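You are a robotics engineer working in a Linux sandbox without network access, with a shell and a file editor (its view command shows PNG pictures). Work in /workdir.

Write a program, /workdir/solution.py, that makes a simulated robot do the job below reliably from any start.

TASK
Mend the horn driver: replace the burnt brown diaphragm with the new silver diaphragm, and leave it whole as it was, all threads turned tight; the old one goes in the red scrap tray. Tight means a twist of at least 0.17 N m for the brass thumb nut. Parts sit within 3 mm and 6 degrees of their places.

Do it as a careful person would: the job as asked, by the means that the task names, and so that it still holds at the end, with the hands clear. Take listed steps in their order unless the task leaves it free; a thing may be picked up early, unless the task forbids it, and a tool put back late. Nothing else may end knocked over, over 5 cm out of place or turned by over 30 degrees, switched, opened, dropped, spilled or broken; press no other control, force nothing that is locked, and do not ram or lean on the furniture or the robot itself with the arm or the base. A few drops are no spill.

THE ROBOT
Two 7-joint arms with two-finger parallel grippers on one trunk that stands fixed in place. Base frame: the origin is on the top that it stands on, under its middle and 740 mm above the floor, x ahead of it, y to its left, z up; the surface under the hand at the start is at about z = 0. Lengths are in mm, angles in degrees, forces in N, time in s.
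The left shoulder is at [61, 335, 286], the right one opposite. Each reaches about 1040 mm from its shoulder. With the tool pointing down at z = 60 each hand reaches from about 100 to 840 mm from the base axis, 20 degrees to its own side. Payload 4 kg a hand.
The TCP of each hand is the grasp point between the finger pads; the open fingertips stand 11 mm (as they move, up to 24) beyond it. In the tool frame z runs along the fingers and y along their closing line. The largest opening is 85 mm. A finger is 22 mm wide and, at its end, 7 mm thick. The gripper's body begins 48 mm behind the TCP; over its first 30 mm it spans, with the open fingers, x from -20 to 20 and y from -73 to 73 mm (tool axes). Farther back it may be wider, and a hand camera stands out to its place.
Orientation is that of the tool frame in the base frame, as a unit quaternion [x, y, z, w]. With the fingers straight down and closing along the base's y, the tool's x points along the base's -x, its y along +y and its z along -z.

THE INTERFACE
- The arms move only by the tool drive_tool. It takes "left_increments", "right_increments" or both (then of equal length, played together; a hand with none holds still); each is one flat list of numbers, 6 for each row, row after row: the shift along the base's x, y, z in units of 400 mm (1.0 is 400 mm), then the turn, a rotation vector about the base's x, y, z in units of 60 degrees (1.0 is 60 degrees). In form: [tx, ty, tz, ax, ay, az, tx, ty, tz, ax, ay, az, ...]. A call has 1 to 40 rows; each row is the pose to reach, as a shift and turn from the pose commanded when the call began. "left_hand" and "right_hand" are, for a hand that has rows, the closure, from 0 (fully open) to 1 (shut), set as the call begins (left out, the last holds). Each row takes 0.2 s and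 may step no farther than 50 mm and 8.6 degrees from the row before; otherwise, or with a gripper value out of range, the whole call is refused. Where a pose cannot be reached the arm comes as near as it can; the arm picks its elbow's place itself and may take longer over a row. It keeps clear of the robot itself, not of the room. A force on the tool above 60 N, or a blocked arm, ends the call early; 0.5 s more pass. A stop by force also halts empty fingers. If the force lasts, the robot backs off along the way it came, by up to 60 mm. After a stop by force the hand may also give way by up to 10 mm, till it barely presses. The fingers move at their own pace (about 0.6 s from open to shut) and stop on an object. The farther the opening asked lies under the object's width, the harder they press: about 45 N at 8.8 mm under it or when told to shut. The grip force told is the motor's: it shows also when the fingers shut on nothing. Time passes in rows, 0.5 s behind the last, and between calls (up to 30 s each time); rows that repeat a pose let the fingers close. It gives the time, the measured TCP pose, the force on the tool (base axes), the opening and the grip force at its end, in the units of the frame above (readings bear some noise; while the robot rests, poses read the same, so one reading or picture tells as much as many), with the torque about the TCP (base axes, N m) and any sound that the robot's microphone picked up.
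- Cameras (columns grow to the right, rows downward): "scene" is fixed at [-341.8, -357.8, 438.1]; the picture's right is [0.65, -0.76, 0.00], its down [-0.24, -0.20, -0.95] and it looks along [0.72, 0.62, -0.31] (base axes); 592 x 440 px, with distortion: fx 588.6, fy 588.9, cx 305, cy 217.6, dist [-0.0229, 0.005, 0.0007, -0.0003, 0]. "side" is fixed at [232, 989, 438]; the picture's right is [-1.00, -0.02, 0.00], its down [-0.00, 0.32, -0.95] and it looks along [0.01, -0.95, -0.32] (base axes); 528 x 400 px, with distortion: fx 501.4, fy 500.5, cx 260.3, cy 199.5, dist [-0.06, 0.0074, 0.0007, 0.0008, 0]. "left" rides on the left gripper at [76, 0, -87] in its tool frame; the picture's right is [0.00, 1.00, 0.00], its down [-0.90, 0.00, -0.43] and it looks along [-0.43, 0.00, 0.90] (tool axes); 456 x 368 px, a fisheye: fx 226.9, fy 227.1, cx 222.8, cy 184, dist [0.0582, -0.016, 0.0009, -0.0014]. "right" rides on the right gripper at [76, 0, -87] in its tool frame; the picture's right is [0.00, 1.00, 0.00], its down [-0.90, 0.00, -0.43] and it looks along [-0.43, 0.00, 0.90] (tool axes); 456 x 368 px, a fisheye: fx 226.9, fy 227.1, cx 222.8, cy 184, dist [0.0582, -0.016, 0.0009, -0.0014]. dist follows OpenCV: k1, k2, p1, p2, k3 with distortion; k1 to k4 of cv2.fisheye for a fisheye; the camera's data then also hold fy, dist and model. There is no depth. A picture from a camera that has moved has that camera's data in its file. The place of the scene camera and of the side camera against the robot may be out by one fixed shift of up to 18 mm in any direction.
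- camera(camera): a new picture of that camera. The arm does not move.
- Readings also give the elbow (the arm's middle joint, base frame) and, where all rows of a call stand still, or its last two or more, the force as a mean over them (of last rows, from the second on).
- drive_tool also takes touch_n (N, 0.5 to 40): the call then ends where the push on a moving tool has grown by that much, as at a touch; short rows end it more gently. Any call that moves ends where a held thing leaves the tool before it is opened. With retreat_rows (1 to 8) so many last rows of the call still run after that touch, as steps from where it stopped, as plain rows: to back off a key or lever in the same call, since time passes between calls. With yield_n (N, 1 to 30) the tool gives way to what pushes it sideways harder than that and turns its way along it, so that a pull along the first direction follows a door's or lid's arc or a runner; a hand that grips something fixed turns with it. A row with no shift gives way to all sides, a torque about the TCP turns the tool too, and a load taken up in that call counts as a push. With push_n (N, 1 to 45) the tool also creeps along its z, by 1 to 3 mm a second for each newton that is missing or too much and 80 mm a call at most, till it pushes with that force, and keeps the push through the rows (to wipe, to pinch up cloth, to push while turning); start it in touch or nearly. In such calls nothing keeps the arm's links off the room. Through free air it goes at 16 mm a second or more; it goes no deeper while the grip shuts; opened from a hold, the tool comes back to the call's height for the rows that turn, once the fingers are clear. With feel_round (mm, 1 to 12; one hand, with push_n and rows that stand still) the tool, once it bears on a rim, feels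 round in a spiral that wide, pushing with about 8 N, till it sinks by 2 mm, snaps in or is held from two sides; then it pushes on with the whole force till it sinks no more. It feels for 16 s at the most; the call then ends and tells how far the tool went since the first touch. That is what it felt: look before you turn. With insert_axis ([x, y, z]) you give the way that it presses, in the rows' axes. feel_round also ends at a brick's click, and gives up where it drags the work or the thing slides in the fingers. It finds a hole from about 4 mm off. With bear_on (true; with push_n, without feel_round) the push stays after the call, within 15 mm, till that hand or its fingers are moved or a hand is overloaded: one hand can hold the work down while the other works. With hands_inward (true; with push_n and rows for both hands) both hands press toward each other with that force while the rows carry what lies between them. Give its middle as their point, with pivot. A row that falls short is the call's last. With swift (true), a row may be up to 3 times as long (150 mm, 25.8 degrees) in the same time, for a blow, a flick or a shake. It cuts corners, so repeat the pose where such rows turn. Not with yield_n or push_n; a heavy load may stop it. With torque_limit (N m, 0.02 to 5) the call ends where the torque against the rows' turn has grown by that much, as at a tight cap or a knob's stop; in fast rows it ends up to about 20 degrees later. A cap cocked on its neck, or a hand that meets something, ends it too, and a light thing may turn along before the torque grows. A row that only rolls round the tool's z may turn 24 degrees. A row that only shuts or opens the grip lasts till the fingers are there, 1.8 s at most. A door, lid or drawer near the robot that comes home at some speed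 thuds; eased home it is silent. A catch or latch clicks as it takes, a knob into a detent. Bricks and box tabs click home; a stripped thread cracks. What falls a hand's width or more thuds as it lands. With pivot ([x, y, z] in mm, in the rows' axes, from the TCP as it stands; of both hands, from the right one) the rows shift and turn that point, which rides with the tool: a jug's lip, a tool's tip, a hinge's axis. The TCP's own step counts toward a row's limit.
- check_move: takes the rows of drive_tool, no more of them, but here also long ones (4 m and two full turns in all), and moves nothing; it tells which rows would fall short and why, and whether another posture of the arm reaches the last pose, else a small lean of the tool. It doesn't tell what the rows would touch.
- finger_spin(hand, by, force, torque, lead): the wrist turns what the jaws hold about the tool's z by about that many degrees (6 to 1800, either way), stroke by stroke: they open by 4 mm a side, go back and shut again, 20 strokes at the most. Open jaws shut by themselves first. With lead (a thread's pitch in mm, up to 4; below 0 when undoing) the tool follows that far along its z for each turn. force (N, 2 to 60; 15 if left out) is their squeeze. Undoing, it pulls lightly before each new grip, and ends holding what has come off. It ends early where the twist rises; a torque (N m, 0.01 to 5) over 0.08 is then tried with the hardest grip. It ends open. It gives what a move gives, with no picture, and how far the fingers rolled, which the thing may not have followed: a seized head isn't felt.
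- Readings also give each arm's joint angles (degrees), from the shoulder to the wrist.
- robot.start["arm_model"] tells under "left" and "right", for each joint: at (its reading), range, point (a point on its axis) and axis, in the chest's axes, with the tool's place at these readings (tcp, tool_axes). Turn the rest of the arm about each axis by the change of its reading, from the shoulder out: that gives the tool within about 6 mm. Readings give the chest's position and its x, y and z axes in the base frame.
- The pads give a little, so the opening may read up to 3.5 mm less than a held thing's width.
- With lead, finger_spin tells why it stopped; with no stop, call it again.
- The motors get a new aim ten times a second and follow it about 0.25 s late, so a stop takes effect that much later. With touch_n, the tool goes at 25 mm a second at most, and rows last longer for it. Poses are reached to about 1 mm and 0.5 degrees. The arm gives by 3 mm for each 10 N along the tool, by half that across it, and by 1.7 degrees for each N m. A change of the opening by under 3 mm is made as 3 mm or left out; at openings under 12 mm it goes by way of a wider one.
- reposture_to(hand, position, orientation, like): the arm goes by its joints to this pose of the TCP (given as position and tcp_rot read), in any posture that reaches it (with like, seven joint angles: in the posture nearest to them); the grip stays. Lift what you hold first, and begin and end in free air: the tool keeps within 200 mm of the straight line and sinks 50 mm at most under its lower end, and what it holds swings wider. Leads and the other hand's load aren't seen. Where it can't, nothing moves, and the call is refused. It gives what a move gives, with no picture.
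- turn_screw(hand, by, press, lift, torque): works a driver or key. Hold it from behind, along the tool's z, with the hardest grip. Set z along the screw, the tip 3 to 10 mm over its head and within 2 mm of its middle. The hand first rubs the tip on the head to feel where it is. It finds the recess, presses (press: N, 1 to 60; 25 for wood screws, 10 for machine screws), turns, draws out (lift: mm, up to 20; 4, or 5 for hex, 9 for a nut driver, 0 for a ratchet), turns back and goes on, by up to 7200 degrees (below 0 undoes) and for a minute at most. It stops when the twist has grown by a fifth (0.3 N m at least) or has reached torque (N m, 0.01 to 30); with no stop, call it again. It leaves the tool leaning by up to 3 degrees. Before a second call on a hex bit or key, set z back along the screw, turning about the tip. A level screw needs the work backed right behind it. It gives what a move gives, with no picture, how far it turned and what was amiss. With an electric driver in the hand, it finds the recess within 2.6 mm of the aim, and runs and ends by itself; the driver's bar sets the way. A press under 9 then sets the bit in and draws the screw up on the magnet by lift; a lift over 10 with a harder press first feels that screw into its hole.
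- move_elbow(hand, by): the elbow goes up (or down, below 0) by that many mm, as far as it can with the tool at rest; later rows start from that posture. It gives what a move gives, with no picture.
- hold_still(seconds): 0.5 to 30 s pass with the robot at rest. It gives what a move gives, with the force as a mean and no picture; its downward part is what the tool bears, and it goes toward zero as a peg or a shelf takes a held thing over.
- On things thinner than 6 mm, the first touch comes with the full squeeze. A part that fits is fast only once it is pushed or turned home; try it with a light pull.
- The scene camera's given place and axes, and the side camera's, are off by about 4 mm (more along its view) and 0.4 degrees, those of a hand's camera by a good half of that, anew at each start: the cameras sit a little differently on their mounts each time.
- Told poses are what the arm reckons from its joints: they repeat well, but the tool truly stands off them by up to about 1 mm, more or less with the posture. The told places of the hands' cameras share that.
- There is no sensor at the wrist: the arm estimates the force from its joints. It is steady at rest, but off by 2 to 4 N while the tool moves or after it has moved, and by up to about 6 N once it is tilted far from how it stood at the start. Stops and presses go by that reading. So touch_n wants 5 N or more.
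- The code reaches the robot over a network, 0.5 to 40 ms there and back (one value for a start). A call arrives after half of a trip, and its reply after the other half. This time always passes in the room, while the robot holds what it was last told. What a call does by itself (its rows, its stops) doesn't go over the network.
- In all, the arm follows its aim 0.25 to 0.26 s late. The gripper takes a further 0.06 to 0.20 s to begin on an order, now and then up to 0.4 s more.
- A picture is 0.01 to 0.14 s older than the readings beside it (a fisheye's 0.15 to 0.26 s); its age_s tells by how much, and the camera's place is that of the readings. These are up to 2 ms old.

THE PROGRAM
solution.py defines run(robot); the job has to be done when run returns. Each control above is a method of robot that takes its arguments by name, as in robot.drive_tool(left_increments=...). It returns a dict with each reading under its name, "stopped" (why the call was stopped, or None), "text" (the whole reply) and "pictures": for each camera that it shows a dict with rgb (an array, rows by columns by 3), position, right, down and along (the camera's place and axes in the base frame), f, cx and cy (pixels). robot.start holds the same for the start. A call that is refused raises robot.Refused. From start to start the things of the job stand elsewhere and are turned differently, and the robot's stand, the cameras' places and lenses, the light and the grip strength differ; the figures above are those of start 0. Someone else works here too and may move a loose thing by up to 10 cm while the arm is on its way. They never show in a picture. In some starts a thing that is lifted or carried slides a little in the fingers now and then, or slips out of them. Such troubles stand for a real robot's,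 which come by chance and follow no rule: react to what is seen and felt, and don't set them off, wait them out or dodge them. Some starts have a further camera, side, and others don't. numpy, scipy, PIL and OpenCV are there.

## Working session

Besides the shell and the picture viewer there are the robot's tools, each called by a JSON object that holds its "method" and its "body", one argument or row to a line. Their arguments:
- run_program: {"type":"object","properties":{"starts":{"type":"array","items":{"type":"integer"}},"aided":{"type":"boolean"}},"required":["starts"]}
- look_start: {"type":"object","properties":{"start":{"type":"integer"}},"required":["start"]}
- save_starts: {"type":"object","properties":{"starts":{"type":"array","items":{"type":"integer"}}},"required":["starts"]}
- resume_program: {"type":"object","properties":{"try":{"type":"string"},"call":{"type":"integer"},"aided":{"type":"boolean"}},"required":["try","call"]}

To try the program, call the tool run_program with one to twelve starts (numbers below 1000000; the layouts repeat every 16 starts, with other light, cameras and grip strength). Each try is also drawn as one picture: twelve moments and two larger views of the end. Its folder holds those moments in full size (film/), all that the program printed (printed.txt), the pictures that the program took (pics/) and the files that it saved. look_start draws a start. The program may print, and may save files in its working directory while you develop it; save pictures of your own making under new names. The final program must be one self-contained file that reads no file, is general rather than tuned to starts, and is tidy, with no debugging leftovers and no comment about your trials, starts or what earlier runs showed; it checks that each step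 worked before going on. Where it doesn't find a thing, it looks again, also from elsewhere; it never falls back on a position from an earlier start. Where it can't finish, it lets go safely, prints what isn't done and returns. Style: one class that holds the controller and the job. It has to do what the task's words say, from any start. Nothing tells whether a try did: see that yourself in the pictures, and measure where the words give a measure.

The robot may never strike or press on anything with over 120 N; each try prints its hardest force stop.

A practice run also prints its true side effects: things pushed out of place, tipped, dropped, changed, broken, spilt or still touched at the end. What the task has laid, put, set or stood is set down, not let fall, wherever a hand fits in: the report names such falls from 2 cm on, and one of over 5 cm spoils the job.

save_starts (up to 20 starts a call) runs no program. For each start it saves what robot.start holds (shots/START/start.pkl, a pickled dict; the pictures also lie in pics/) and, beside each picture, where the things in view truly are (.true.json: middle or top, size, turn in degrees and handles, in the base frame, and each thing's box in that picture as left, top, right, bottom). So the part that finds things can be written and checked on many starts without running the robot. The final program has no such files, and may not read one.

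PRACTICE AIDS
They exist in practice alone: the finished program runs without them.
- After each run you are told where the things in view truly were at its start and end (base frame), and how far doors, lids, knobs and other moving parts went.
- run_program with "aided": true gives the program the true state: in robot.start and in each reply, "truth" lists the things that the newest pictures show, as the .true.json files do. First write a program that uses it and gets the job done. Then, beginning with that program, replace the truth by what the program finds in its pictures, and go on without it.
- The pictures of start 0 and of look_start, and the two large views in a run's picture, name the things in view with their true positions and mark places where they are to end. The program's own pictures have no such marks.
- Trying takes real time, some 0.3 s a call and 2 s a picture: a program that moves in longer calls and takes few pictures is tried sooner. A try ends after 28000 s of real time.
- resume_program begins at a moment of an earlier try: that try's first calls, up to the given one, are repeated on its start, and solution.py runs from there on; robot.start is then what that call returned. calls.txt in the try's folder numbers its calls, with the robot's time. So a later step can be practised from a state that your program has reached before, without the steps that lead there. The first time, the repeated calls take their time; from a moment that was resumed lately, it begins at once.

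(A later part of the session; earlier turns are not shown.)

View /tmp/m.png

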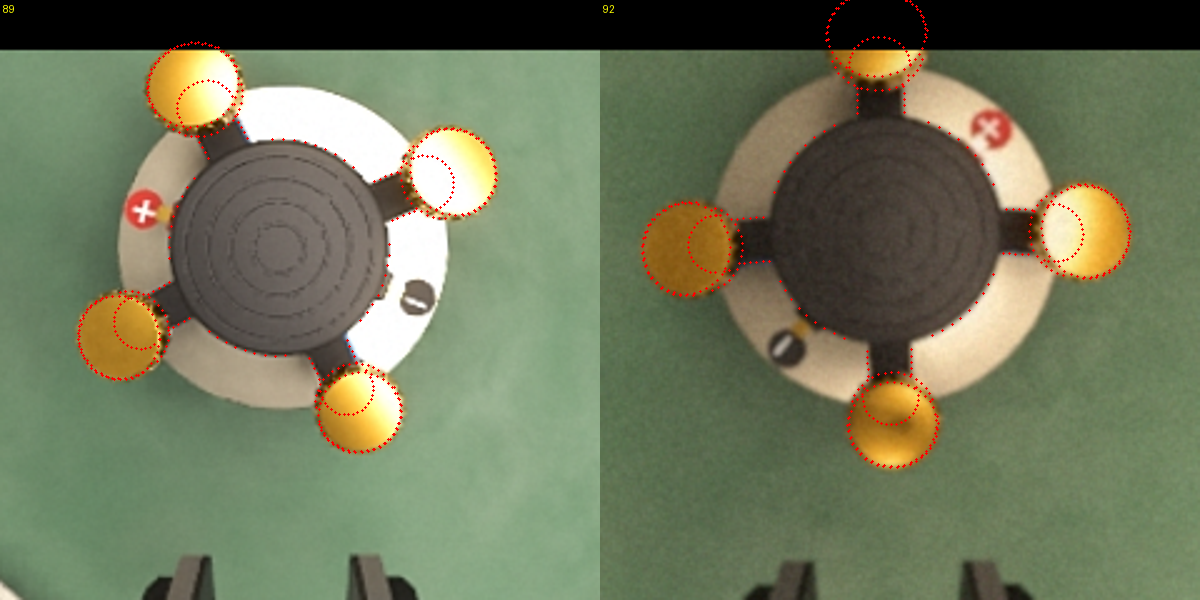

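```bash
cd /workdir && wc -l mend.py && sed -n 1,420p mend.py
```

```text
1335 mend.py
"""Mend the horn driver.

The four thumb nuts, the back cover and the clamp ring (with the pad that lies in it) come off and
are set on the table. The burnt diaphragm goes into the scrap tray, the new one into its seat with
the red terminal at the red mark, and the rest goes back on.

Poses are 4 x 4 matrices in the base frame (mm, degrees). The frame of a thing lies in the middle
of its underside. The heading of the tool is the side on which its camera stands.
"""
from functools import lru_cache
from itertools import product
from types import SimpleNamespace

import cv2
import numpy as np
from scipy import ndimage
from scipy.optimize import least_squares
from scipy.spatial.transform import Rotation


# ---------------------------------------------------------------------------------------- geometry

def frame(position=(0, 0, 0), heading=0.0, pitch=0.0):
    pose = np.eye(4)
    pose[:3, :3] = Rotation.from_euler("ZY", [heading, pitch], degrees=True).as_matrix()
    pose[:len(position), 3] = position
    return pose


def tool_frame(position, heading, lean=0.0):
    """The tool pointing down, its fingers swung toward the heading by the lean."""
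    return frame(position, heading + 180, lean + 180)


def nudge(change):
    """The pose made of a shift and a rotation vector."""
    pose = frame(change[:3])
    pose[:3, :3] = Rotation.from_rotvec(change[3:6], degrees=True).as_matrix()
    return pose


def difference(start, end):
    """The shift and the rotation vector that lead from one pose to another."""
    turn = Rotation.from_matrix(end[:3, :3] @ start[:3, :3].T).as_rotvec(degrees=True)
    return end[:3, 3] - start[:3, 3], turn


def near(one, other, distance, angle=180):
    shift, turn = difference(one, other)
    return np.linalg.norm(shift) <= distance and np.linalg.norm(turn) <= angle


def shifted(pose, shift):
    pose = pose.copy()
    pose[:len(shift), 3] += shift
    return pose


def raised(pose, height):
    return shifted(pose, (0, 0, height))


def moved(pose, points):
    return np.asarray(points) @ pose[:3, :3].T + pose[:3, 3]


def bearing(vector):
    return np.degrees(np.arctan2(vector[1], vector[0]))


def towards(angle):
    return np.stack([np.cos(np.radians(angle)), np.sin(np.radians(angle))], -1)


def wrap(angle):
    return (angle + 180) % 360 - 180


def box(*ranges, spacing=9):
    """Points on the faces of a box."""
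    axes = [np.linspace(low, high, int(np.ceil((high - low) / spacing)) + 1) for low, high in ranges]
    points = np.stack(np.meshgrid(*axes), -1).reshape(-1, 3)
    return points[(points[:, :, None] == np.array(ranges)).any((1, 2))]


def circles(radii, heights, count=36):
    """Points on circles round the z axis."""
    ring = towards(np.arange(count) * 360 / count)
    return np.vstack([np.c_[radius * ring, np.full(count, z)] for radius in radii for z in heights])


def arc(radius, low, high, centre=(0, 0), middle=0, span=360):
    """Part of an outline: rows of x, y, the outward normal, and the heights between which the wall stands."""
    count = max(5, int(2 * np.radians(span) * radius ** 0.5))
    normals = towards(middle + span * ((np.arange(count) + 0.5) / count - 0.5))
    return np.c_[centre + radius * normals, normals, np.tile([low, high], (count, 1))]


def flanks(direction, inner, outer, half_width, low, high):
    """Part of an outline: the two sides of a spoke."""
    along, across = towards(direction), towards(direction + 90)
    return np.array([[*(along * distance + across * side * half_width), *(across * side), low, high]
                     for distance in np.linspace(inner, outer, 5) for side in (-1, 1)])


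# ------------------------------------------------------------------------------------------ things

STUD_RADIUS, STUD_TOP = 45.5, 81
STUD_ANGLES = (45, 225, 135, 315)       # in the crosswise order in which the nuts are worked
THREAD_PITCH, THREAD_LENGTH = 0.8, 5
RUN_DOWN = 1900                         # degrees that a nut goes on freely
TIGHTENING_TORQUE, LEAST_TORQUE = 0.26, 0.19


def spider(radius, body_height, arm_height):
    """The outline of a round body with four arms that end in eyes for the studs."""
    return np.vstack([piece for angle in STUD_ANGLES for piece in (
        arc(radius, 0.5, body_height, middle=angle + 45, span=50),
        flanks(angle, 32, 39, 6, 0.5, arm_height),
        arc(7.8, 0.5, arm_height, STUD_RADIUS * towards(angle), angle, 220))])


def kind(colour, radius, extent, height, outline=None, mark=None, seat=None, grip_at=0, turns=(0,), play=0):
    """What is known of a thing.

    radius is that of its round body and extent that of all of it. mark (colour, radius, height,
    how many, angle of the first) shows how it is turned. seat is its place in the driver. The
    fingertips go down to grip_at, at one of the turns, or on the table up to play beside them.
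    """
    return SimpleNamespace(**locals())


def diaphragm(colour):
    outline = np.vstack([arc(28, 0.5, 11.7, middle=angle, span=150) for angle in (90, 270)]
                        + [flanks(angle, 30, 34.5, 5, 6, 12) for angle in (0, 180)])
    return kind(colour, 28, 41, 15, outline, ("pink", 32, 12, 1, 0), (0, 0, 44), 3.5, (0, 180), 40)


def thumb_nut(angle):
    outline = np.vstack([arc(10.9, 13.5, 24), arc(10.6, 24, 24)])
    return kind("brass", 11, 11, 25, outline, None, (*STUD_RADIUS * towards(angle), 71), 15, ANY_TURN)


ANY_TURN = tuple(range(0, 360, 30))
NUTS = [f"nut {number}" for number in (1, 2, 3, 4)]
THINGS = {
    "driver": kind("solid", 54, 58, 84, np.vstack(
        [arc(54.3, 43.5, 43.5, middle=angle + 45, span=56) for angle in STUD_ANGLES]
        + [arc(6.25, 44.3, 44.3, (x, 0), side, 110) for x in (-47, 47) for side in (90, 270)]),
        ("pink", 47, 44, 1, 0)),
    "tray": kind("red", 60, 92, 30),
    "old diaphragm": diaphragm("brown"),
    "new diaphragm": diaphragm("white"),
    "ring": kind("gaudy", 29, 54, 18, spider(29, 9.7, 9.7), ("blue", 37, 10, 4, 45), (0, 0, 56), 2.5, ANY_TURN[::3]),
    "pad": kind("yellow", 21, 21, 14, arc(21, 1, 13), None, (0, 0, 60), 7.5, ANY_TURN),
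    "cover": kind("black", 29.5, 54, 16, spider(29.3, 13.2, 4.7), ("black", 37, 5, 4, 45), (0, 0, 66), 4, ANY_TURN[::3]),
    **{name: thumb_nut(angle) for name, angle in zip(NUTS, STUD_ANGLES)},
}
TRAY_FLOOR, TRAY_INSIDE, TRAY_RIM, COVER_TOP = 4, 54, 66, 82
LEAFLET_HALF, LEAFLET_HEIGHT, LEAFLET_SLOPE = np.array([210, 96.5]), 265, 1.73
NUT_HEAD = np.array([0, 0, 19])
NUT_SOLIDS = (circles([10.9], [13.5, 24], 18), circles([6], [0, 13.5], 18))
LYING_TILTS = (73, 90)
SETTLING_TILTS = {0: (0, 10), 73: (73,), 90: (90, 115), 180: (180,)}     # where a nut rests: from where it gets there


def middle(name, pose):
    return moved(pose, [0, 0, THINGS[name].height / 2])


def on_driver(pose):
    return pose[2, 3] > 35


def toppled(pose):
    return pose[2, 2] < 0.9


def tipped(ground, tilt):
    """The pose of a nut that rests at a tilt, with its head over a pose on the ground."""
    pose = frame(pitch=tilt) @ frame(-NUT_HEAD)
    return ground @ raised(pose, -moved(pose, np.vstack(NUT_SOLIDS))[:, 2].min())


def ground_under(nut):
    """The pose on the ground from which a nut is tipped."""
    return frame((*moved(nut, NUT_HEAD)[:2], moved(nut, np.vstack(NUT_SOLIDS))[:, 2].min()), bearing(nut[:, 1]) - 90)


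# ------------------------------------------------------------------------------------------- robot

SIDES = {"left": 1, "right": -1}
UPPER_ARM, FOREARM, HAND = 420, 314, 310
REACH = (258, 729)                      # from shoulder to wrist
TWIST_GIVE = 1.7                        # degrees for each N m
CAMERA_PLACE = np.array([76, 0, -87])
TRUNK = (((0, 0), 62, 125), ((55, 0), 40, 125), ((0, 0), 35, 265))     # upright cylinders: place, radius, height
LEANS = (0, 10, 20, 30, 40, 47, 53, 58, -15, -30)
NUT_DISTANCE = 240                      # from the driver, at which the nuts are best set down
RELAY_COST = 2                          # of setting a thing down to take it anew, against the strain of poses
HAND_BODY = np.vstack([box((-20, 20), (-73, 73), (-95, -48)), box((40, 108), (-20, 20), (-125, -72)),
                       box((-85, 0), (-45, 45), (-195, -160)), circles([45], range(-310, -77, 21))])
FREE_HEIGHT = 400                       # above all that stands on the table

# Places of the wrist about its shoulder: inward swing, distance, height, the tool's twist and lean.
REST = (10, 168, 901, 0, 30)
REST_JOINTS = [10, -10, 0, 60, 0, 100, 0]
LOOKOUTS = ((25, 380, 800, 0, 30), (45, 320, 835, 0, 20), (70, 295, 810, 0, 0), (25, 280, 810, 0, 0))

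# The table is mapped in square cells. What isn't seen to be bare counts as this high.
CELL = 2.5
CELLS = np.stack(np.meshgrid(np.arange(-200, 1300, CELL), np.arange(-750, 750, CELL), indexing="ij"), -1)
UNKNOWN_HEIGHT = 110


def fingertip(opening):
    """How far the fingertips stand beyond the TCP."""
    return np.interp(opening, [20, 40, 55, 70, 85], [24, 22.3, 20, 16.2, 11])


@lru_cache
def hand_hull(opening):
    half, tip = opening / 2, fingertip(opening)
    finger = np.vstack([box((-11, 11), (half, half + 8), (tip - 36, tip), spacing=5),
                        box((-14, 14), (half, half + 20), (tip - 48, tip - 34)),
                        box((-14, 14), (half, half + 32), (-48, tip - 46))])
    return np.vstack([finger, finger * [1, -1, 1], HAND_BODY])


def grasps_of(name, pose):
    """Poses of the tool, in a thing's frame, in which it can hold that thing where it rests."""
    thing = THINGS[name]
    if toppled(pose):       # across the head or from end to end, also with the edges of the pads
        ground, slides = np.linalg.inv(pose) @ ground_under(pose), (0, -6, 6)
        ahead = middle(name, np.linalg.inv(ground))[0]
        tips = [ground @ frame((ahead * abs(towards(turn)[1]), 0, 2.5), turn) for turn in ANY_TURN]
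    else:
        slides = (0,)
        tips = [frame((0, 0, thing.grip_at), turn + aside)
                for turn in thing.turns for aside in sorted({0, -thing.play, thing.play}, key=abs)]
    back = frame((0, 0, -fingertip(2 * thing.radius)))
    return [tip @ tool_frame((8 * sine + slide, 0, 11 * abs(sine)), 0, lean) @ back
            for slide in slides for lean, sine in zip(LEANS, np.sin(np.radians(LEANS))) for tip in tips
            if slide == 0 or abs(lean) <= 20]


def cell_of(points):
    index = np.round((np.asarray(points)[..., :2] - CELLS[0, 0]) / CELL).astype(int)
    return tuple(np.clip(index, 0, np.array(CELLS.shape[:2]) - 1).T)


def distance_to(point):
    return np.hypot(CELLS[..., 0] - point[0], CELLS[..., 1] - point[1])


# ------------------------------------------------------------------------------------------ vision

LEVEL, ANY_HEIGHT, ANY_WAY = np.eye(6)[[0, 1, 5]], np.eye(6)[[0, 1, 2, 5]], np.eye(6)    # how a fit may move a thing


def develop(shot, mount):
    """A hand camera's picture with the camera's pose and masks of colours, balanced on the green table."""
    pose = np.eye(4)
    pose[:3] = np.stack([shot["right"], shot["down"], shot["along"], shot["position"]], 1)
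    image = cv2.GaussianBlur(np.asarray(shot["rgb"], np.float32), (0, 0), 0.7)
    r, g, b = np.log(image + 8).transpose(2, 0, 1)
    greenish = (g - (r + b) / 2 > 0.12) & (abs(r - b) < 0.45) & (g > 3.5)
    if greenish.sum() < 200:
        greenish = g > 0
    warmth = (np.median((r - b)[greenish]) + 0.07) / 2
    red, blue, light = r - warmth - g, b + warmth - g, g - np.median(g[greenish])
    rows, columns = np.indices(g.shape) - np.array([shot["cy"], shot["cx"]])[:, None, None]
    table = (red < -0.1) & (blue < -0.06) & (red + blue < -0.24) & (blue > -0.45)
    grey = (abs(red) < 0.15) & (abs(blue) < 0.2) & ~table
    yellow = (blue < np.clip(light, 0, 0.3) - 0.45) & (red < 0.35) & ~table
    solid = ~table & (red < 0.55)
    labels, _ = ndimage.label(ndimage.binary_opening(solid & ~yellow, iterations=2))
    bulky = ndimage.binary_dilation((labels > 0) & (np.bincount(labels.ravel()) > 1200)[labels], iterations=2)
    colours = {
        "seen": (rows < 28) & (np.hypot(rows, columns) < 1.08 * shot["f"]),
        "table": table,
        "solid": solid,
        "black": grey & (light < -0.1),
        "white": grey & (light > -0.1),
        "yellow": yellow,
        "brass": ndimage.binary_fill_holes(yellow | (solid & (light > 0.25) & ~bulky)),
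        "blue": blue - red > 0.3,
        "gaudy": yellow | (blue - red > 0.3),
        "red": red > 0.55,
        "pink": (red > 0.2) & (red + blue > 0.15),
        "brown": (red > 0.15) & (red < 0.55) & (blue < -0.12) & (blue > -0.55) & (light < 0.05),
    }
    return dict(shot, pose=pose @ mount, image=image, colours=colours)


def project(picture, points):
    local = moved(np.linalg.inv(picture["pose"]), points)
    off_axis = np.linalg.norm(local[..., :2], axis=-1, keepdims=True) + 1e-9
    angle = np.minimum(np.arctan2(off_axis, local[..., 2:]), 1.4)
    bent = angle * np.polyval([*picture["dist"][3::-1], 1], angle ** 2)
    return local[..., :2] / off_axis * bent * [picture["f"], picture["fy"]] + [picture["cx"], picture["cy"]]


def sample(image, pixels, outside=0.0):
    columns, rows = np.moveaxis(pixels, -1, 0).astype(np.float32)
    return cv2.remap(image.astype(np.float32), columns, rows, cv2.INTER_LINEAR, borderValue=(outside,) * 3)


def colour_at(picture, colour, points):
    return sample(picture["colours"][colour], project(picture, points)[None])[0]


def from_above(picture, height, *masks):
    """Masks of a picture laid onto the cells, as if all that they show lay at one height."""
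    pixels = project(picture, np.dstack([CELLS, np.full(CELLS.shape[:2], height)]))
    return [sample(mask & picture["colours"]["seen"], pixels) for mask in masks]


def average(layer, kernel):
    return cv2.filter2D(layer.astype(np.float32), -1, (kernel / kernel.sum()).astype(np.float32))


def offsets(reach):
    """The places of the cells round a middle one."""
    steps = np.arange(-int(reach / CELL), int(reach / CELL) + 1) * CELL
    return np.stack(np.meshgrid(steps, steps, indexing="ij"), -1)


def find_blob(picture, thing, allowed, level=0):
    """The score and the place of the best patch of the thing's colour and size with free ground round it."""
    colours = picture["colours"]
    free = (colours["table"] | colours["red"] | (level > 0)) & ~colours[thing.colour]
    own, ground, seen = from_above(picture, level + thing.height / 2, colours[thing.colour], free, colours["seen"])
    distance = np.linalg.norm(offsets(thing.extent + 16), axis=2)
    around = (distance > thing.extent + 4) & (distance < thing.extent + 16)
    score = average(own, distance < 0.9 * thing.radius) * average(ground, around)
    score *= allowed / np.maximum(average(seen, around), 0.7)
    place = CELLS[np.unravel_index(score.argmax(), score.shape)]
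    for _ in range(3):
        weights = own * (distance_to(place) < thing.extent + 4) + 1e-12
        place = np.tensordot(weights, CELLS, 2) / weights.sum()
    return score.max(), place


def find_heading(picture, thing, pose):
    """The pose turned so that the thing's marks lie where the picture shows them."""
    colour, radius, height, count, first = thing.mark
    found = colour_at(picture, colour, moved(pose, circles([radius - 2, radius, radius + 2], [height], 360)))
    along = ndimage.gaussian_filter1d(found.reshape(-1, 360 // count).mean(0), 6, mode="wrap")
    return pose @ frame(heading=along.argmax() - first) if along.max() > 0.12 else None


def match_edges(picture, outline, pose, reach):
    """Points of an outline's silhouette, their normals in the picture, and the edges found along those."""
    eye = moved(np.linalg.inv(pose), picture["pose"][:3, 3])
    facing = ((eye[:2] - outline[:, :2]) * outline[:, 2:4]).sum(1) > 0
    points = np.c_[outline[:, :2], np.where(facing, outline[:, 4], outline[:, 5])]
    pixels = project(picture, moved(pose, points))
    ahead = project(picture, moved(pose, points + 0.2 * np.c_[-outline[:, 3], outline[:, 2], 0 * facing])) - pixels
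    normals = ahead[:, ::-1] * [-1, 1] / np.linalg.norm(ahead, axis=1, keepdims=True)
    steps = np.arange(-reach - 0.75, reach + 0.8, 0.25)
    profile = sample(picture["image"], pixels[:, None] + steps[:, None] * normals[:, None], np.nan)
    contrast = np.nan_to_num(np.linalg.norm(profile[:, 4:] - profile[:, :-4], axis=2))
    before, here, after, steps = contrast[:, :-2], contrast[:, 1:-1], contrast[:, 2:], steps[3:-3]
    peaks = here * (here >= before) * (here > after) * (1 - 0.5 * (steps / reach) ** 2)
    best = np.arange(len(points)), peaks.argmax(1)
    offset = steps[best[1]] + 0.125 * (after - before)[best] / np.maximum((2 * here - before - after)[best], 1e-6)
    found = peaks[best] > 5
    return points[found], normals[found], (pixels + offset[:, None] * normals)[found]


def misfit(picture, matches, pose):
    points, normals, pixels = matches
    return ((project(picture, moved(pose, points)) - pixels) * normals).sum(1)


def fit_outline(picture, outline, *starts, reach=6, freedom=LEVEL):
    """Shift and turn an outline onto the picture's edges. Also gives the share of it that fits."""
    def errors(change):
        return np.r_[misfit(picture, matches, pose @ nudge(change @ freedom)), 0.1 * change]

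    fits = []
    for pose, widest in product(starts, {3, reach}):
        for pixels in (widest, 3, 1.5):
            matches = match_edges(picture, outline, pose, pixels)
            result = least_squares(errors, np.zeros(len(freedom)), loss="cauchy", f_scale=pixels / 5)
            pose = pose @ nudge(result.x @ freedom)
        fits.append((pose, (abs(result.fun[:-len(freedom)]) < 0.7).sum() / len(outline)))
    return max(fits, key=lambda fit: fit[1])


def shows_colours(picture, thing, pose):
    """Whether a thing's top and its marks have their colours where a pose puts them."""
    patches = [(thing.colour, moved(pose, circles([0.4 * thing.radius, 0.85 * thing.radius], [thing.outline[0, 5]])))]
    if thing.mark:
        colour, radius, height, count, first = thing.mark
        patches.append((colour, moved(pose @ frame(heading=first), circles(radius + np.arange(-2, 3), [height], count))))
    return all(colour_at(picture, colour, points).mean() > 0.4 for colour, points in patches)


def find_askew(picture, thing, guide):
    """The pose of a flat part that lies on top of something, about in line with a guiding point; or None."""
    edges = np.minimum(cv2.morphologyEx(picture["image"], cv2.MORPH_GRADIENT, np.ones((3, 3))).sum(2), 60)
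    edges *= ndimage.binary_dilation(picture["colours"][thing.colour], iterations=3)
    tilts = [nudge((0, 0, 0, *tilt)) for tilt in circles([0, 14, 28, 42], [0], 10)[9:]]
    turns = [frame((0, 0, -thing.height / 2), turn) for turn in range(0, 360 // thing.mark[3] if thing.mark else 1, 6)]
    eye, shifts = picture["pose"][:3, 3], np.pad(offsets(18).reshape(-1, 2), [(0, 0), (0, 1)])
    rays = (guide + shifts - eye) / (guide - eye)[2]
    guesses = list(product([tilt @ turn for tilt in tilts for turn in turns], np.arange(10, 95, 7) - eye[2]))
    pixels = project(picture, [moved(pose, thing.outline[:, [0, 1, 5]]) + eye + depth * rays.mean(0) for pose, depth in guesses])
    scores = np.array([sample(edges, pixels + slide).mean(1) for slide in project(picture, guide + shifts) - project(picture, guide)])
    starts = [shifted(guesses[best][0], eye + guesses[best][1] * rays[scores[:, best].argmax()])
              for best in scores.max(0).argsort()[-80:]]
    pose, share = max((fit_outline(picture, thing.outline, start, reach=3, freedom=ANY_WAY) for start in starts),
                      key=lambda fit: fit[1] * shows_colours(picture, thing, fit[0]))
    return pose if share > 0.5 and shows_colours(picture, thing, pose) else None


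def fit_mount(pictures, poses):
    """How a camera truly sits on its mount, so that its pictures agree on where the driver stands; and how well."""
```

```bash
cd /workdir && sed -n 420,900p mend.py
```

```text
    """How a camera truly sits on its mount, so that its pictures agree on where the driver stands; and how well."""
    outline, change = THINGS["driver"].outline, np.zeros(9)
    views = [(picture, fit_outline(picture, outline, pose, freedom=ANY_HEIGHT)[0]) for picture, pose in zip(pictures, poses)]

    def corrected(v):
        return [(dict(picture, pose=picture["pose"] @ nudge(v)), poses[0] @ frame(v[6:8], v[8])) for picture in pictures]

    def errors(v):
        return np.concatenate([misfit(picture, found, pose) for (picture, pose), found in zip(corrected(v), matches)]
                              + [0.1 * v[:3], v[3:6]])

    for reach in (3, 3, 1.5):
        matches = [match_edges(picture, outline, pose, reach) for picture, pose in views]
        change = least_squares(errors, change, loss="soft_l1", f_scale=0.3).x
        views = corrected(change)
    return nudge(change), (abs(errors(change)) < 0.7).sum() / len(outline) / len(pictures)


def nut_silhouette(picture, pose):
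    drawn = np.zeros(picture["image"].shape[:2], np.uint8)
    for solid in NUT_SOLIDS:
        corners = np.round(16 * project(picture, moved(pose, solid))).astype(np.int32)
        cv2.fillConvexPoly(drawn, cv2.convexHull(corners), 1, shift=4)
    return drawn


def nut_overlap(picture, pose):
    """How well a nut's silhouette covers the brass that is seen there, and the pixels between them."""
    drawn, seen = nut_silhouette(picture, pose), picture["colours"]["seen"]
    found = cv2.dilate(drawn, np.ones((25, 25), np.uint8)) & picture["colours"]["brass"] & seen
    drawn &= seen
    if not found.any() or not drawn.any():
        return 0, np.zeros(2)
    offset = cv2.findNonZero(found).mean(0) - cv2.findNonZero(drawn).mean(0)
    return (drawn & found).sum() / (drawn | found).sum(), offset.ravel()


def find_attitude(above, aslant, ground):
    """The pose of a nut that stands, lies or stands on its head near a pose on the ground, or None."""
    pixels = project(above, ground[:3, 3] + [[0, 0, 0], [1, 0, 0], [0, 1, 0]])
    scale = np.linalg.inv(pixels[1:] - pixels[0])
    poses = [ground]
    for turn, tilt in [(0, 180)] + [(turn, tilt) for turn in range(0, 360, 4) for tilt in LYING_TILTS]:
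        pose = tipped(ground @ frame(heading=turn), tilt)
        poses.append(shifted(pose, nut_overlap(above, pose)[1] @ scale))
    scores = [nut_overlap(above, pose)[0] + nut_overlap(aslant, pose)[0] for pose in poses]
    return poses[np.argmax(scores)] if max(scores) > 1.1 else None


def table_top(bare):
    """The cells that the bare ones enclose."""
    bare = ndimage.binary_opening(bare, iterations=4)
    labels, _ = ndimage.label(bare)
    largest = labels == np.bincount(labels[bare]).argmax()
    hull = cv2.convexHull(cv2.findNonZero(largest.astype(np.uint8)))
    return cv2.fillConvexPoly(np.zeros(bare.shape, np.uint8), hull, 1) > 0


def leaflet_points(pose):
    """Points on the leaning face of the leaflet and on its foot."""
    face = box((-LEAFLET_HALF[0], LEAFLET_HALF[0]), (0, 0), (0, LEAFLET_HEIGHT), spacing=20)
    face[:, 1] = face[:, 2] / LEAFLET_SLOPE - LEAFLET_HALF[1]
    return moved(pose, np.vstack([face, box(*zip(-LEAFLET_HALF, LEAFLET_HALF), (0, 0), spacing=40)]))


def find_leaflet(bare, pictures):
    """The pose of the leaflet's stand: it hides the table under it, and has bare table in front and beside."""
    best_score, best_pose, table = 0.2, None, table_top(bare)
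    for heading in range(0, 360, 2):
        local = offsets(260) @ frame(heading=heading)[:2, :2]
        outside = (abs(local) - LEAFLET_HALF).max(2)
        score = table * (average(bare, (outside > 0) & (outside < 20) & (local[..., 1] < 40))
                         - 2 * average(bare, (outside < 0) & (outside > -40)))
        pose = frame(CELLS[np.unravel_index(score.argmax(), score.shape)], heading)
        see_through = max(colour_at(picture, "table", leaflet_points(pose)).mean() for picture in pictures)
        if score.max() - see_through > best_score:
            best_score, best_pose = score.max() - see_through, pose
    return best_pose


# --------------------------------------------------------------------------------------------- job

class HornDriverMender:
    """One hand works at a time while the other rests. A hitch raises RuntimeError, and the step is tried again."""

    def __init__(self, robot):
        self.robot = robot
        self.readings = robot.start
        self.shoulders = {}
        for hand in SIDES:
            joints = np.array(robot.start["arm_model"][hand]["point"]) + robot.start["chest position"]
            self.shoulders[hand] = np.r_[joints[0, :2], joints[1, 2]]
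        self.hand = "right"
        self.mounts = {}                                    # corrections of the hands' cameras
        self.bare = np.zeros(CELLS.shape[:2], bool)         # cells with nothing unknown on them
        self.open_air = ~self.bare                          # cells well away from where a wall may stand
        self.leaflet = None
        self.loose = {}                                     # poses of the things that stand by themselves
        self.surroundings = {}                              # cells that were bare in the last picture of each
        self.mounted = {"old diaphragm", "ring", "cover", *NUTS}
        self.held = self.lost = None
        self.aim = np.eye(4)                                # the tool's pose that is being worked toward
        self.shunned = []                                   # hands and aims that have led to a hitch

    # ------------------------------------------------------------------------------------- the job

    def run(self):
        steps = [("raise the hands", self.raise_hands), ("find the things", self.survey),
                 *[(f"unscrew {nut}", self.unscrew, nut) for nut in NUTS],
                 *[(f"take off the {name}", self.take_off, name) for name in ("cover", "ring")],
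                 ("put the old diaphragm in the tray", self.scrap, "old diaphragm"),
                 *[(f"fit the {name}", self.install, name) for name in ("new diaphragm", "ring", "pad", "cover")],
                 *[(f"screw on {nut}", self.screw_on, nut) for nut in NUTS], ("tighten the nuts", self.tighten)]
        while steps and self.attempt(*steps[0]):
            steps.pop(0)
        left, self.lost = [step[0] for step in steps], None
        if not self.attempt("put down what is held", self.recover) and self.held is not None:
            self.drive([raised(self.tool(), -self.tool()[2, 3])], step=2, touch_n=7)
            self.release()
        if not self.attempt("withdraw", self.rest):
            left.append("take the hands clear")
        print("Not done: " + "; ".join(left) + "." if left else "The horn driver is mended.")

    def attempt(self, title, step, *arguments):
        for _ in range(8):
            try:
                self.recover()
                step(*arguments)
                return True
            except (RuntimeError, ValueError, self.robot.Refused) as hitch:
                print(f"Hitch in '{title}': {hitch}")
                self.shunned.append((self.hand, self.aim))
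        return False

    def raise_hands(self):
        for self.hand in SIDES:
            self.drive([raised(self.tool(), max(FREE_HEIGHT - self.tool()[2, 3], 0))])
        for self.hand in SIDES:
            self.rest()

    def survey(self):
        pictures = list(self.look_around())
        between_the_arms = (CELLS[..., 0] < 250) & (abs(CELLS[..., 1]) < 400)
        self.open_air = ndimage.distance_transform_edt(table_top(self.bare) | between_the_arms) * CELL > 70
        self.leaflet = find_leaflet(self.bare, pictures)
        for picture in pictures:
            self.blank_leaflet(picture)
        for name in ("driver", "tray", "new diaphragm"):
            allowed = self.room_for(name) & ndimage.binary_dilation(~self.bare, iterations=3)
            score, place = max((find_blob(picture, THINGS[name], allowed) for picture in pictures),
                               key=lambda found: found[0])
            if score > 0.5:
                self.note(name, frame(place))
            else:
                self.search(name)

    def unscrew(self, name):
        for _ in range(8):
            if name not in self.mounted:
                return self.confirm(name)
            self.reach_for(name)
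            self.call("finger_spin", by=-900, lead=-THREAD_PITCH, force=45)
            if "come off" in self.readings["text"]:
                self.lift_out(name, grasps_of(name, self.seat(name))[0])
                self.set_aside()
        raise RuntimeError(f"{name} doesn't come off")

    def take_off(self, name):
        if name in self.mounted:
            self.pick(name, lambda: self.spots(name))
            self.set_aside()
        self.confirm(name)

    def scrap(self, name):
        def places():
            return [frame((*self.loose["tray"][:2, 3], TRAY_FLOOR), turn) for turn in ANY_TURN]

        def in_tray():
            return name in self.loose and near(self.loose[name], self.loose["tray"], TRAY_INSIDE)

        for _ in range(5):
            try:
                route = self.pick(name, places)
            except RuntimeError:
                if self.lost is None and in_tray():
                    return
                raise
            if route.direct:
                goal = self.follow("tray", route.goal, route.grasp)
                self.set_down(goal)
                self.follow("tray", goal, route.grasp)
            else:
                self.set_on_table(route.goal)
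            self.sight(name)
            if in_tray():
                return
        raise RuntimeError(f"the {name} isn't in the tray")

    def install(self, name):
        if name not in self.loose and self.is_seated(name):
            return
        if name not in self.loose and name not in self.mounted:
            self.search(name)
        self.bring_to_seat(name)
        self.release()
        if not self.is_seated(name):
            raise RuntimeError(f"the {name} doesn't sit in its place")

    def screw_on(self, name):
        """Start a nut and run it down to just short of the cover, which one nut alone would tip."""
        if name in self.mounted:
            self.unscrew(name)
        self.bring_to_seat(name)
        self.held = None
        jammed = self.spin_on(RUN_DOWN / 2)
        self.reach_for(name)
        if jammed or not self.holds_fast(name) or self.spin_on(RUN_DOWN / 2):
            raise RuntimeError(f"{name} hasn't taken its thread")

    def tighten(self):
        """Turn the nuts on crosswise, a little at a time, until all bite. Then go round twice with the hardest grip."""
        slack = set(NUTS)
        for name in 10 * NUTS:
            if name in slack:
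                self.reach_for(name)
                if self.spin_on(150):
                    slack.remove(name)
        if slack:
            raise RuntimeError("the nuts don't bite")
        for name in 2 * NUTS:
            self.reach_for(name)
            withstood = []
            while sum(withstood) < 2:
                if len(withstood) == 8:
                    raise RuntimeError(f"{name} doesn't get tight")
                withstood.append(self.hard_twist(name) > LEAST_TORQUE)
        if not self.is_seated("cover", *NUTS):
            raise RuntimeError("the nuts don't hold the cover down evenly")

    def hard_twist(self, name):
        """Twist the nut between the fingers on. Gives the torque that falls away as they let go."""
        self.set_opening(0)
        self.drive([self.tool() @ frame(heading=30)], turn_step=4)
        torque = self.reading("torque")[2]
        self.set_opening(2 * THINGS[name].radius + 10)
        torque -= self.reading("torque")[2]
        self.drive([self.tool() @ frame(heading=-30)])
        return torque

    def spin_on(self, angle):
        """Turn on the nut between the fingers. True if the twist reached the tightening torque."""
        self.call("finger_spin", by=angle, lead=THREAD_PITCH, force=15, torque=TIGHTENING_TORQUE)
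        return "torque asked" in self.readings["text"]

    def holds_fast(self, name):
        """Whether the nut between the fingers withstands a light pull."""
        self.set_opening(2 * THINGS[name].radius - 5)
        start = self.tool()
        self.drive([raised(start, 3.5)], step=1)
        rise = (self.tool() - start)[2, 3]
        self.drive([raised(self.tool(), -3.5)], step=1)
        self.set_opening(2 * THINGS[name].radius + 10)
        return rise < 1.8

    # ------------------------------------------------------------------------------------ handling

    def seat(self, name):
        return self.loose["driver"] @ frame(THINGS[name].seat)

    def perched(self, name):
        """Whether a loose thing lies on top of something else."""
        return name in self.loose and middle(name, self.loose[name])[2] > THINGS[name].height / 2 + TRAY_FLOOR + 0.5

    def where(self, name):
        """The pose in which a thing is to be taken. A flat part that lies askew counts as level with its lowest edge."""
        if name in self.mounted:
            return self.seat(name)
        pose = self.loose[name]
        if name in NUTS or not self.perched(name):
            return pose
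        lowest = pose[2, 3] - 0.7 * THINGS[name].extent * np.linalg.norm(pose[2, :2])
        return frame((*middle(name, pose)[:2], max(lowest, 0)), bearing(pose[:, 0]))

    def reach_for(self, name, goals=None):
        """Bring the open fingers round a thing, in a grasp that suits its seat or one of the goals. Gives the route."""
        thing = THINGS[name]
        for _ in range(6):
            route = self.plan(name, goals() if goals else [self.seat(name)])
            self.switch_to(route.hand)
            if route.hand not in self.mounts:
                self.calibrate()
                continue
            anchor = "driver" if name in self.mounted else name
            upright = not toppled(self.loose[anchor]) and not self.perched(anchor)
            self.aim = self.where(name) @ route.grasp
            if self.sight(anchor, self.aim if upright else None) is None:
                self.confirm(anchor)
                continue
            target = self.where(name) @ route.grasp
            self.travel(target, 2 * thing.radius + 12)
            if upright:
                seen, share = fit_outline(self.look(), THINGS[anchor].outline, self.loose[anchor])
                if share < 0.15 or not near(seen, self.loose[anchor], 3):
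                    continue
                self.home_in(raised(target, thing.height - thing.grip_at + 6))
            if self.lower(target) > (6 if self.perched(name) else 1.5):
                self.rise(30)
                raise RuntimeError(f"the fingers met something at the {name}")
            return route
        raise RuntimeError(f"the {name} can't be made out well enough")

    def pick(self, name, goals=None):
        route = self.reach_for(name, goals)
        width = np.ptp(np.vstack(NUT_SOLIDS) @ route.grasp[:3, 1]) if name in NUTS else 2 * THINGS[name].radius
        self.set_opening(2 * THINGS[name].radius - 5)
        if self.reading("grip_width") > width + 2.6:
            self.set_opening(2 * THINGS[name].radius + 12)
            self.rise(40)
            raise RuntimeError(f"the fingers have caught more than the {name}")
        self.lift_out(name, route.grasp)
        return route

    def lift_out(self, name, grasp):
        """Lift what the fingers have shut on. Its place along the pads is noted, and how the camera sees that."""
        pose = self.where(name)
        seen, share = fit_outline(self.look(), THINGS[name].outline, pose)
        along = towards(bearing(self.tool()[:, 0]))
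        self.held = SimpleNamespace(name=name, grasp=grasp, seen=np.linalg.inv(self.tool()) @ seen,
                                    share=share, parallax=(seen - pose)[:2, 3] @ along)
        self.mounted.discard(name)
        self.loose.pop(name, None)
        self.drive([raised(self.tool(), max(STUD_TOP + 3 - pose[2, 3], 10) if on_driver(pose) else 10)], step=4)
        self.expect_held()

    def expect_held(self):
        if self.held is None:
            return
        name = self.held.name
        if self.reading("grasp_force") < 1.5 or self.reading("grip_width") < 2 * THINGS[name].radius - 7:
            last = self.tool() @ np.linalg.inv(self.held.grasp)
            self.loose[name] = frame(last[:2, 3], bearing(last[:, 0]))
            self.held, self.lost = None, name
            raise RuntimeError(f"the {name} is not in the fingers")

    def recover(self):
        """Set down what the hand still holds. Find what has slipped from it, and what that may have knocked aside."""
        if self.held is not None:
            self.set_aside()
        name = self.lost
        if name is not None and self.is_seated(name):
            self.mounted.add(name)
            del self.loose[name]
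        elif name is not None:
            askew = self.recognise(self.look_over(self.loose["driver"], 75), name, aloft=self.loose["driver"])
            if askew is not None:
                self.note(name, askew)
            self.confirm(name)
            found = self.loose[name]
            if self.perched(name):
                self.set_on_table(self.pick(name, lambda: self.spots(name)).goal)
                self.confirm(name)
            self.lost = None
            for other in [other for other, pose in self.loose.items() if other != name and near(pose, found, 100)]:
                self.confirm(other)
        self.lost = None

    def set_aside(self):
        """Set the held thing on the handiest free spot."""
        name, heights = self.held.name, self.heights()
        spots = self.spots(name)
        if name in NUTS:
            spots = [tipped(spot, tilt) for spot in spots for tilts in SETTLING_TILTS.values() for tilt in tilts]
        costs = [(self.strain(self.hand, spot @ self.held.grasp, name, heights) + 100 * (1 - spot[2, 2])
                  + np.linalg.norm((spot - self.tool())[:2, 3]) / 200 + self.crossings(name, spot), spot) for spot in spots]
        cost, spot = min(costs, key=lambda entry: entry[0])
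        if not np.isfinite(cost):
            raise RuntimeError(f"there is no room for the {name}")
        self.set_on_table(spot)

    def set_on_table(self, spot):
        extent, self.aim = THINGS[self.held.name].extent, spot @ self.held.grasp
        picture = self.look_at(spot, self.aim, extent)
        if colour_at(picture, "table", circles(np.linspace(4, extent + 6, 5), [0]) + spot[:3, 3] * [1, 1, 0]).mean() < 0.85:
            self.bare &= distance_to(spot[:, 3]) > extent
            raise RuntimeError("something lies on the spot that was free")
        self.set_down(spot)

    def set_down(self, place):
        name, target = self.held.name, place @ self.held.grasp
        self.travel(target)
        left = self.lower(raised(target, -3))
        if left > 3 + 10:
            self.rise(20)
            raise RuntimeError(f"the {name} met something on its way down")
        if left < 1:
            self.lower(raised(target, -10))
        self.note(name, place)
        self.release()

    def bring_to_seat(self, name):
        for _ in range(5):
            route = self.pick(name)
            if route.direct:
                return self.insert()
            self.set_on_table(route.goal)
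            self.confirm(name)
        raise RuntimeError(f"the {name} can't be brought to its place")

    def insert(self):
        """Lower the held part into its seat, by how it is seen to lie in the fingers."""
        name, thing = self.held.name, THINGS[self.held.name]
        self.follow("driver", self.seat(name), self.held.grasp)
        picture, expected = self.look(), self.tool() @ self.held.seen
        seen, share = fit_outline(picture, thing.outline, *[expected @ frame(heading=turn) for turn in (0, -6, 6)])
        if share < 0.6 * self.held.share or not near(seen, expected, 1.5):
            raise RuntimeError(f"the {name} has slid in the fingers")
        seen = shifted(seen, -self.held.parallax * towards(bearing(self.tool()[:, 0])))
        target = raised(self.seat(name), THREAD_LENGTH if name in NUTS else 0) @ np.linalg.inv(seen) @ self.tool()
        self.travel(target)
        entry = {"new diaphragm": 6, "pad": 8}.get(name, STUD_TOP - thing.seat[2])
        self.home_in(raised(target, entry + 2))
        if self.lower(raised(target, -2)) > 2 + 2:
            self.drive([self.tool()], push_n=8, feel_round=3)
            if (self.tool() - target)[2, 3] > 2:
                self.rise(entry + 5)
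                raise RuntimeError(f"the {name} doesn't go down into its place")
        self.expect_held()
        self.mounted.add(name)

    def release(self):
        thing, self.held = THINGS[self.held.name], None
        self.set_opening(2 * thing.radius + 10)
        self.rise(thing.height)

    # ------------------------------------------------------------------------------------ planning

    def heights(self, *ignored):
        """How high things stand on each cell."""
        heights = np.where(self.bare, 0, UNKNOWN_HEIGHT).astype(np.float32)
        nuts_on_driver = self.mounted.intersection(NUTS) if "driver" in self.loose else ()
        for name in {*self.loose, *nuts_on_driver}.difference(ignored):
            thing, centre = THINGS[name], middle(name, self.where(name))
            margin, hollow = (8, TRAY_RIM) if name == "tray" else (6 if toppled(self.where(name)) else 2, 0)
            distance = distance_to(centre)
            covered = (distance < thing.extent + margin) & (distance >= hollow)
            heights[covered] = np.maximum(heights[covered], centre[2] + thing.height / 2)
        if self.leaflet is not None:
            local = (CELLS - self.leaflet[:2, 3]) @ self.leaflet[:2, :2]
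            covered = (abs(local) < LEAFLET_HALF + 12).all(2)
            heights[covered] = np.minimum((local[covered, 1] + LEAFLET_HALF[1] + 14) * LEAFLET_SLOPE, LEAFLET_HEIGHT + 8)
        for place, radius, height in (*TRUNK, *[(shoulder, 80, shoulder[2] - 20) for shoulder in self.shoulders.values()]):
            heights[distance_to(place) < radius] = height
        return heights

    def spots(self, name):
        """Poses for a thing on free table round the driver. The nuts leave the nearest ground to the flat parts."""
        extent, heights = THINGS[name].extent, self.heights(name)
        room, elbow_room = (ndimage.distance_transform_edt(heights <= limit) * CELL for limit in (0, UNKNOWN_HEIGHT))
        cost = (abs(distance_to(self.loose["driver"][:, 3]) - NUT_DISTANCE * (name in NUTS))
                + 8 * np.maximum(max(75, extent + 40) - room, 0) + 4 * np.maximum(130 - elbow_room, 0))
        cost[(room < extent + 20) | (distance_to(self.loose["tray"][:, 3]) < TRAY_INSIDE)] = np.inf
        cost[CELLS[..., 0] < 170] = np.inf
        spots = []
        for spacing in 10 * [60] + 8 * [150]:
            if np.isfinite(cost.min()):
                spots.append(CELLS[np.unravel_index(cost.argmin(), cost.shape)])
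                cost[distance_to(spots[-1]) < spacing] = np.inf
        if not spots:
            raise RuntimeError(f"there is no room for the {name}")
        return [frame(spot, turn) for spot in spots for turn in ANY_TURN]

    def crossings(self, name, place):
        """How often one thing would be carried over another, to or from the driver, with a thing set on a place."""
        count, hub = 0, self.loose["driver"][:2, 3]
        for other in set(self.loose) - {name, "driver"}:
            (nearer, short), (farther, long) = sorted([(name, place[:2, 3] - hub), (other, self.loose[other][:2, 3] - hub)],
                                                      key=lambda entry: np.linalg.norm(entry[1]))
            along, across = short @ frame(heading=bearing(long))[:2, :2]
            gap = THINGS[nearer].extent + min(THINGS[farther].extent, 54) + 25
            count += along > STUD_RADIUS and abs(across) < gap and (farther not in NUTS or nearer == "tray")
        return count
```

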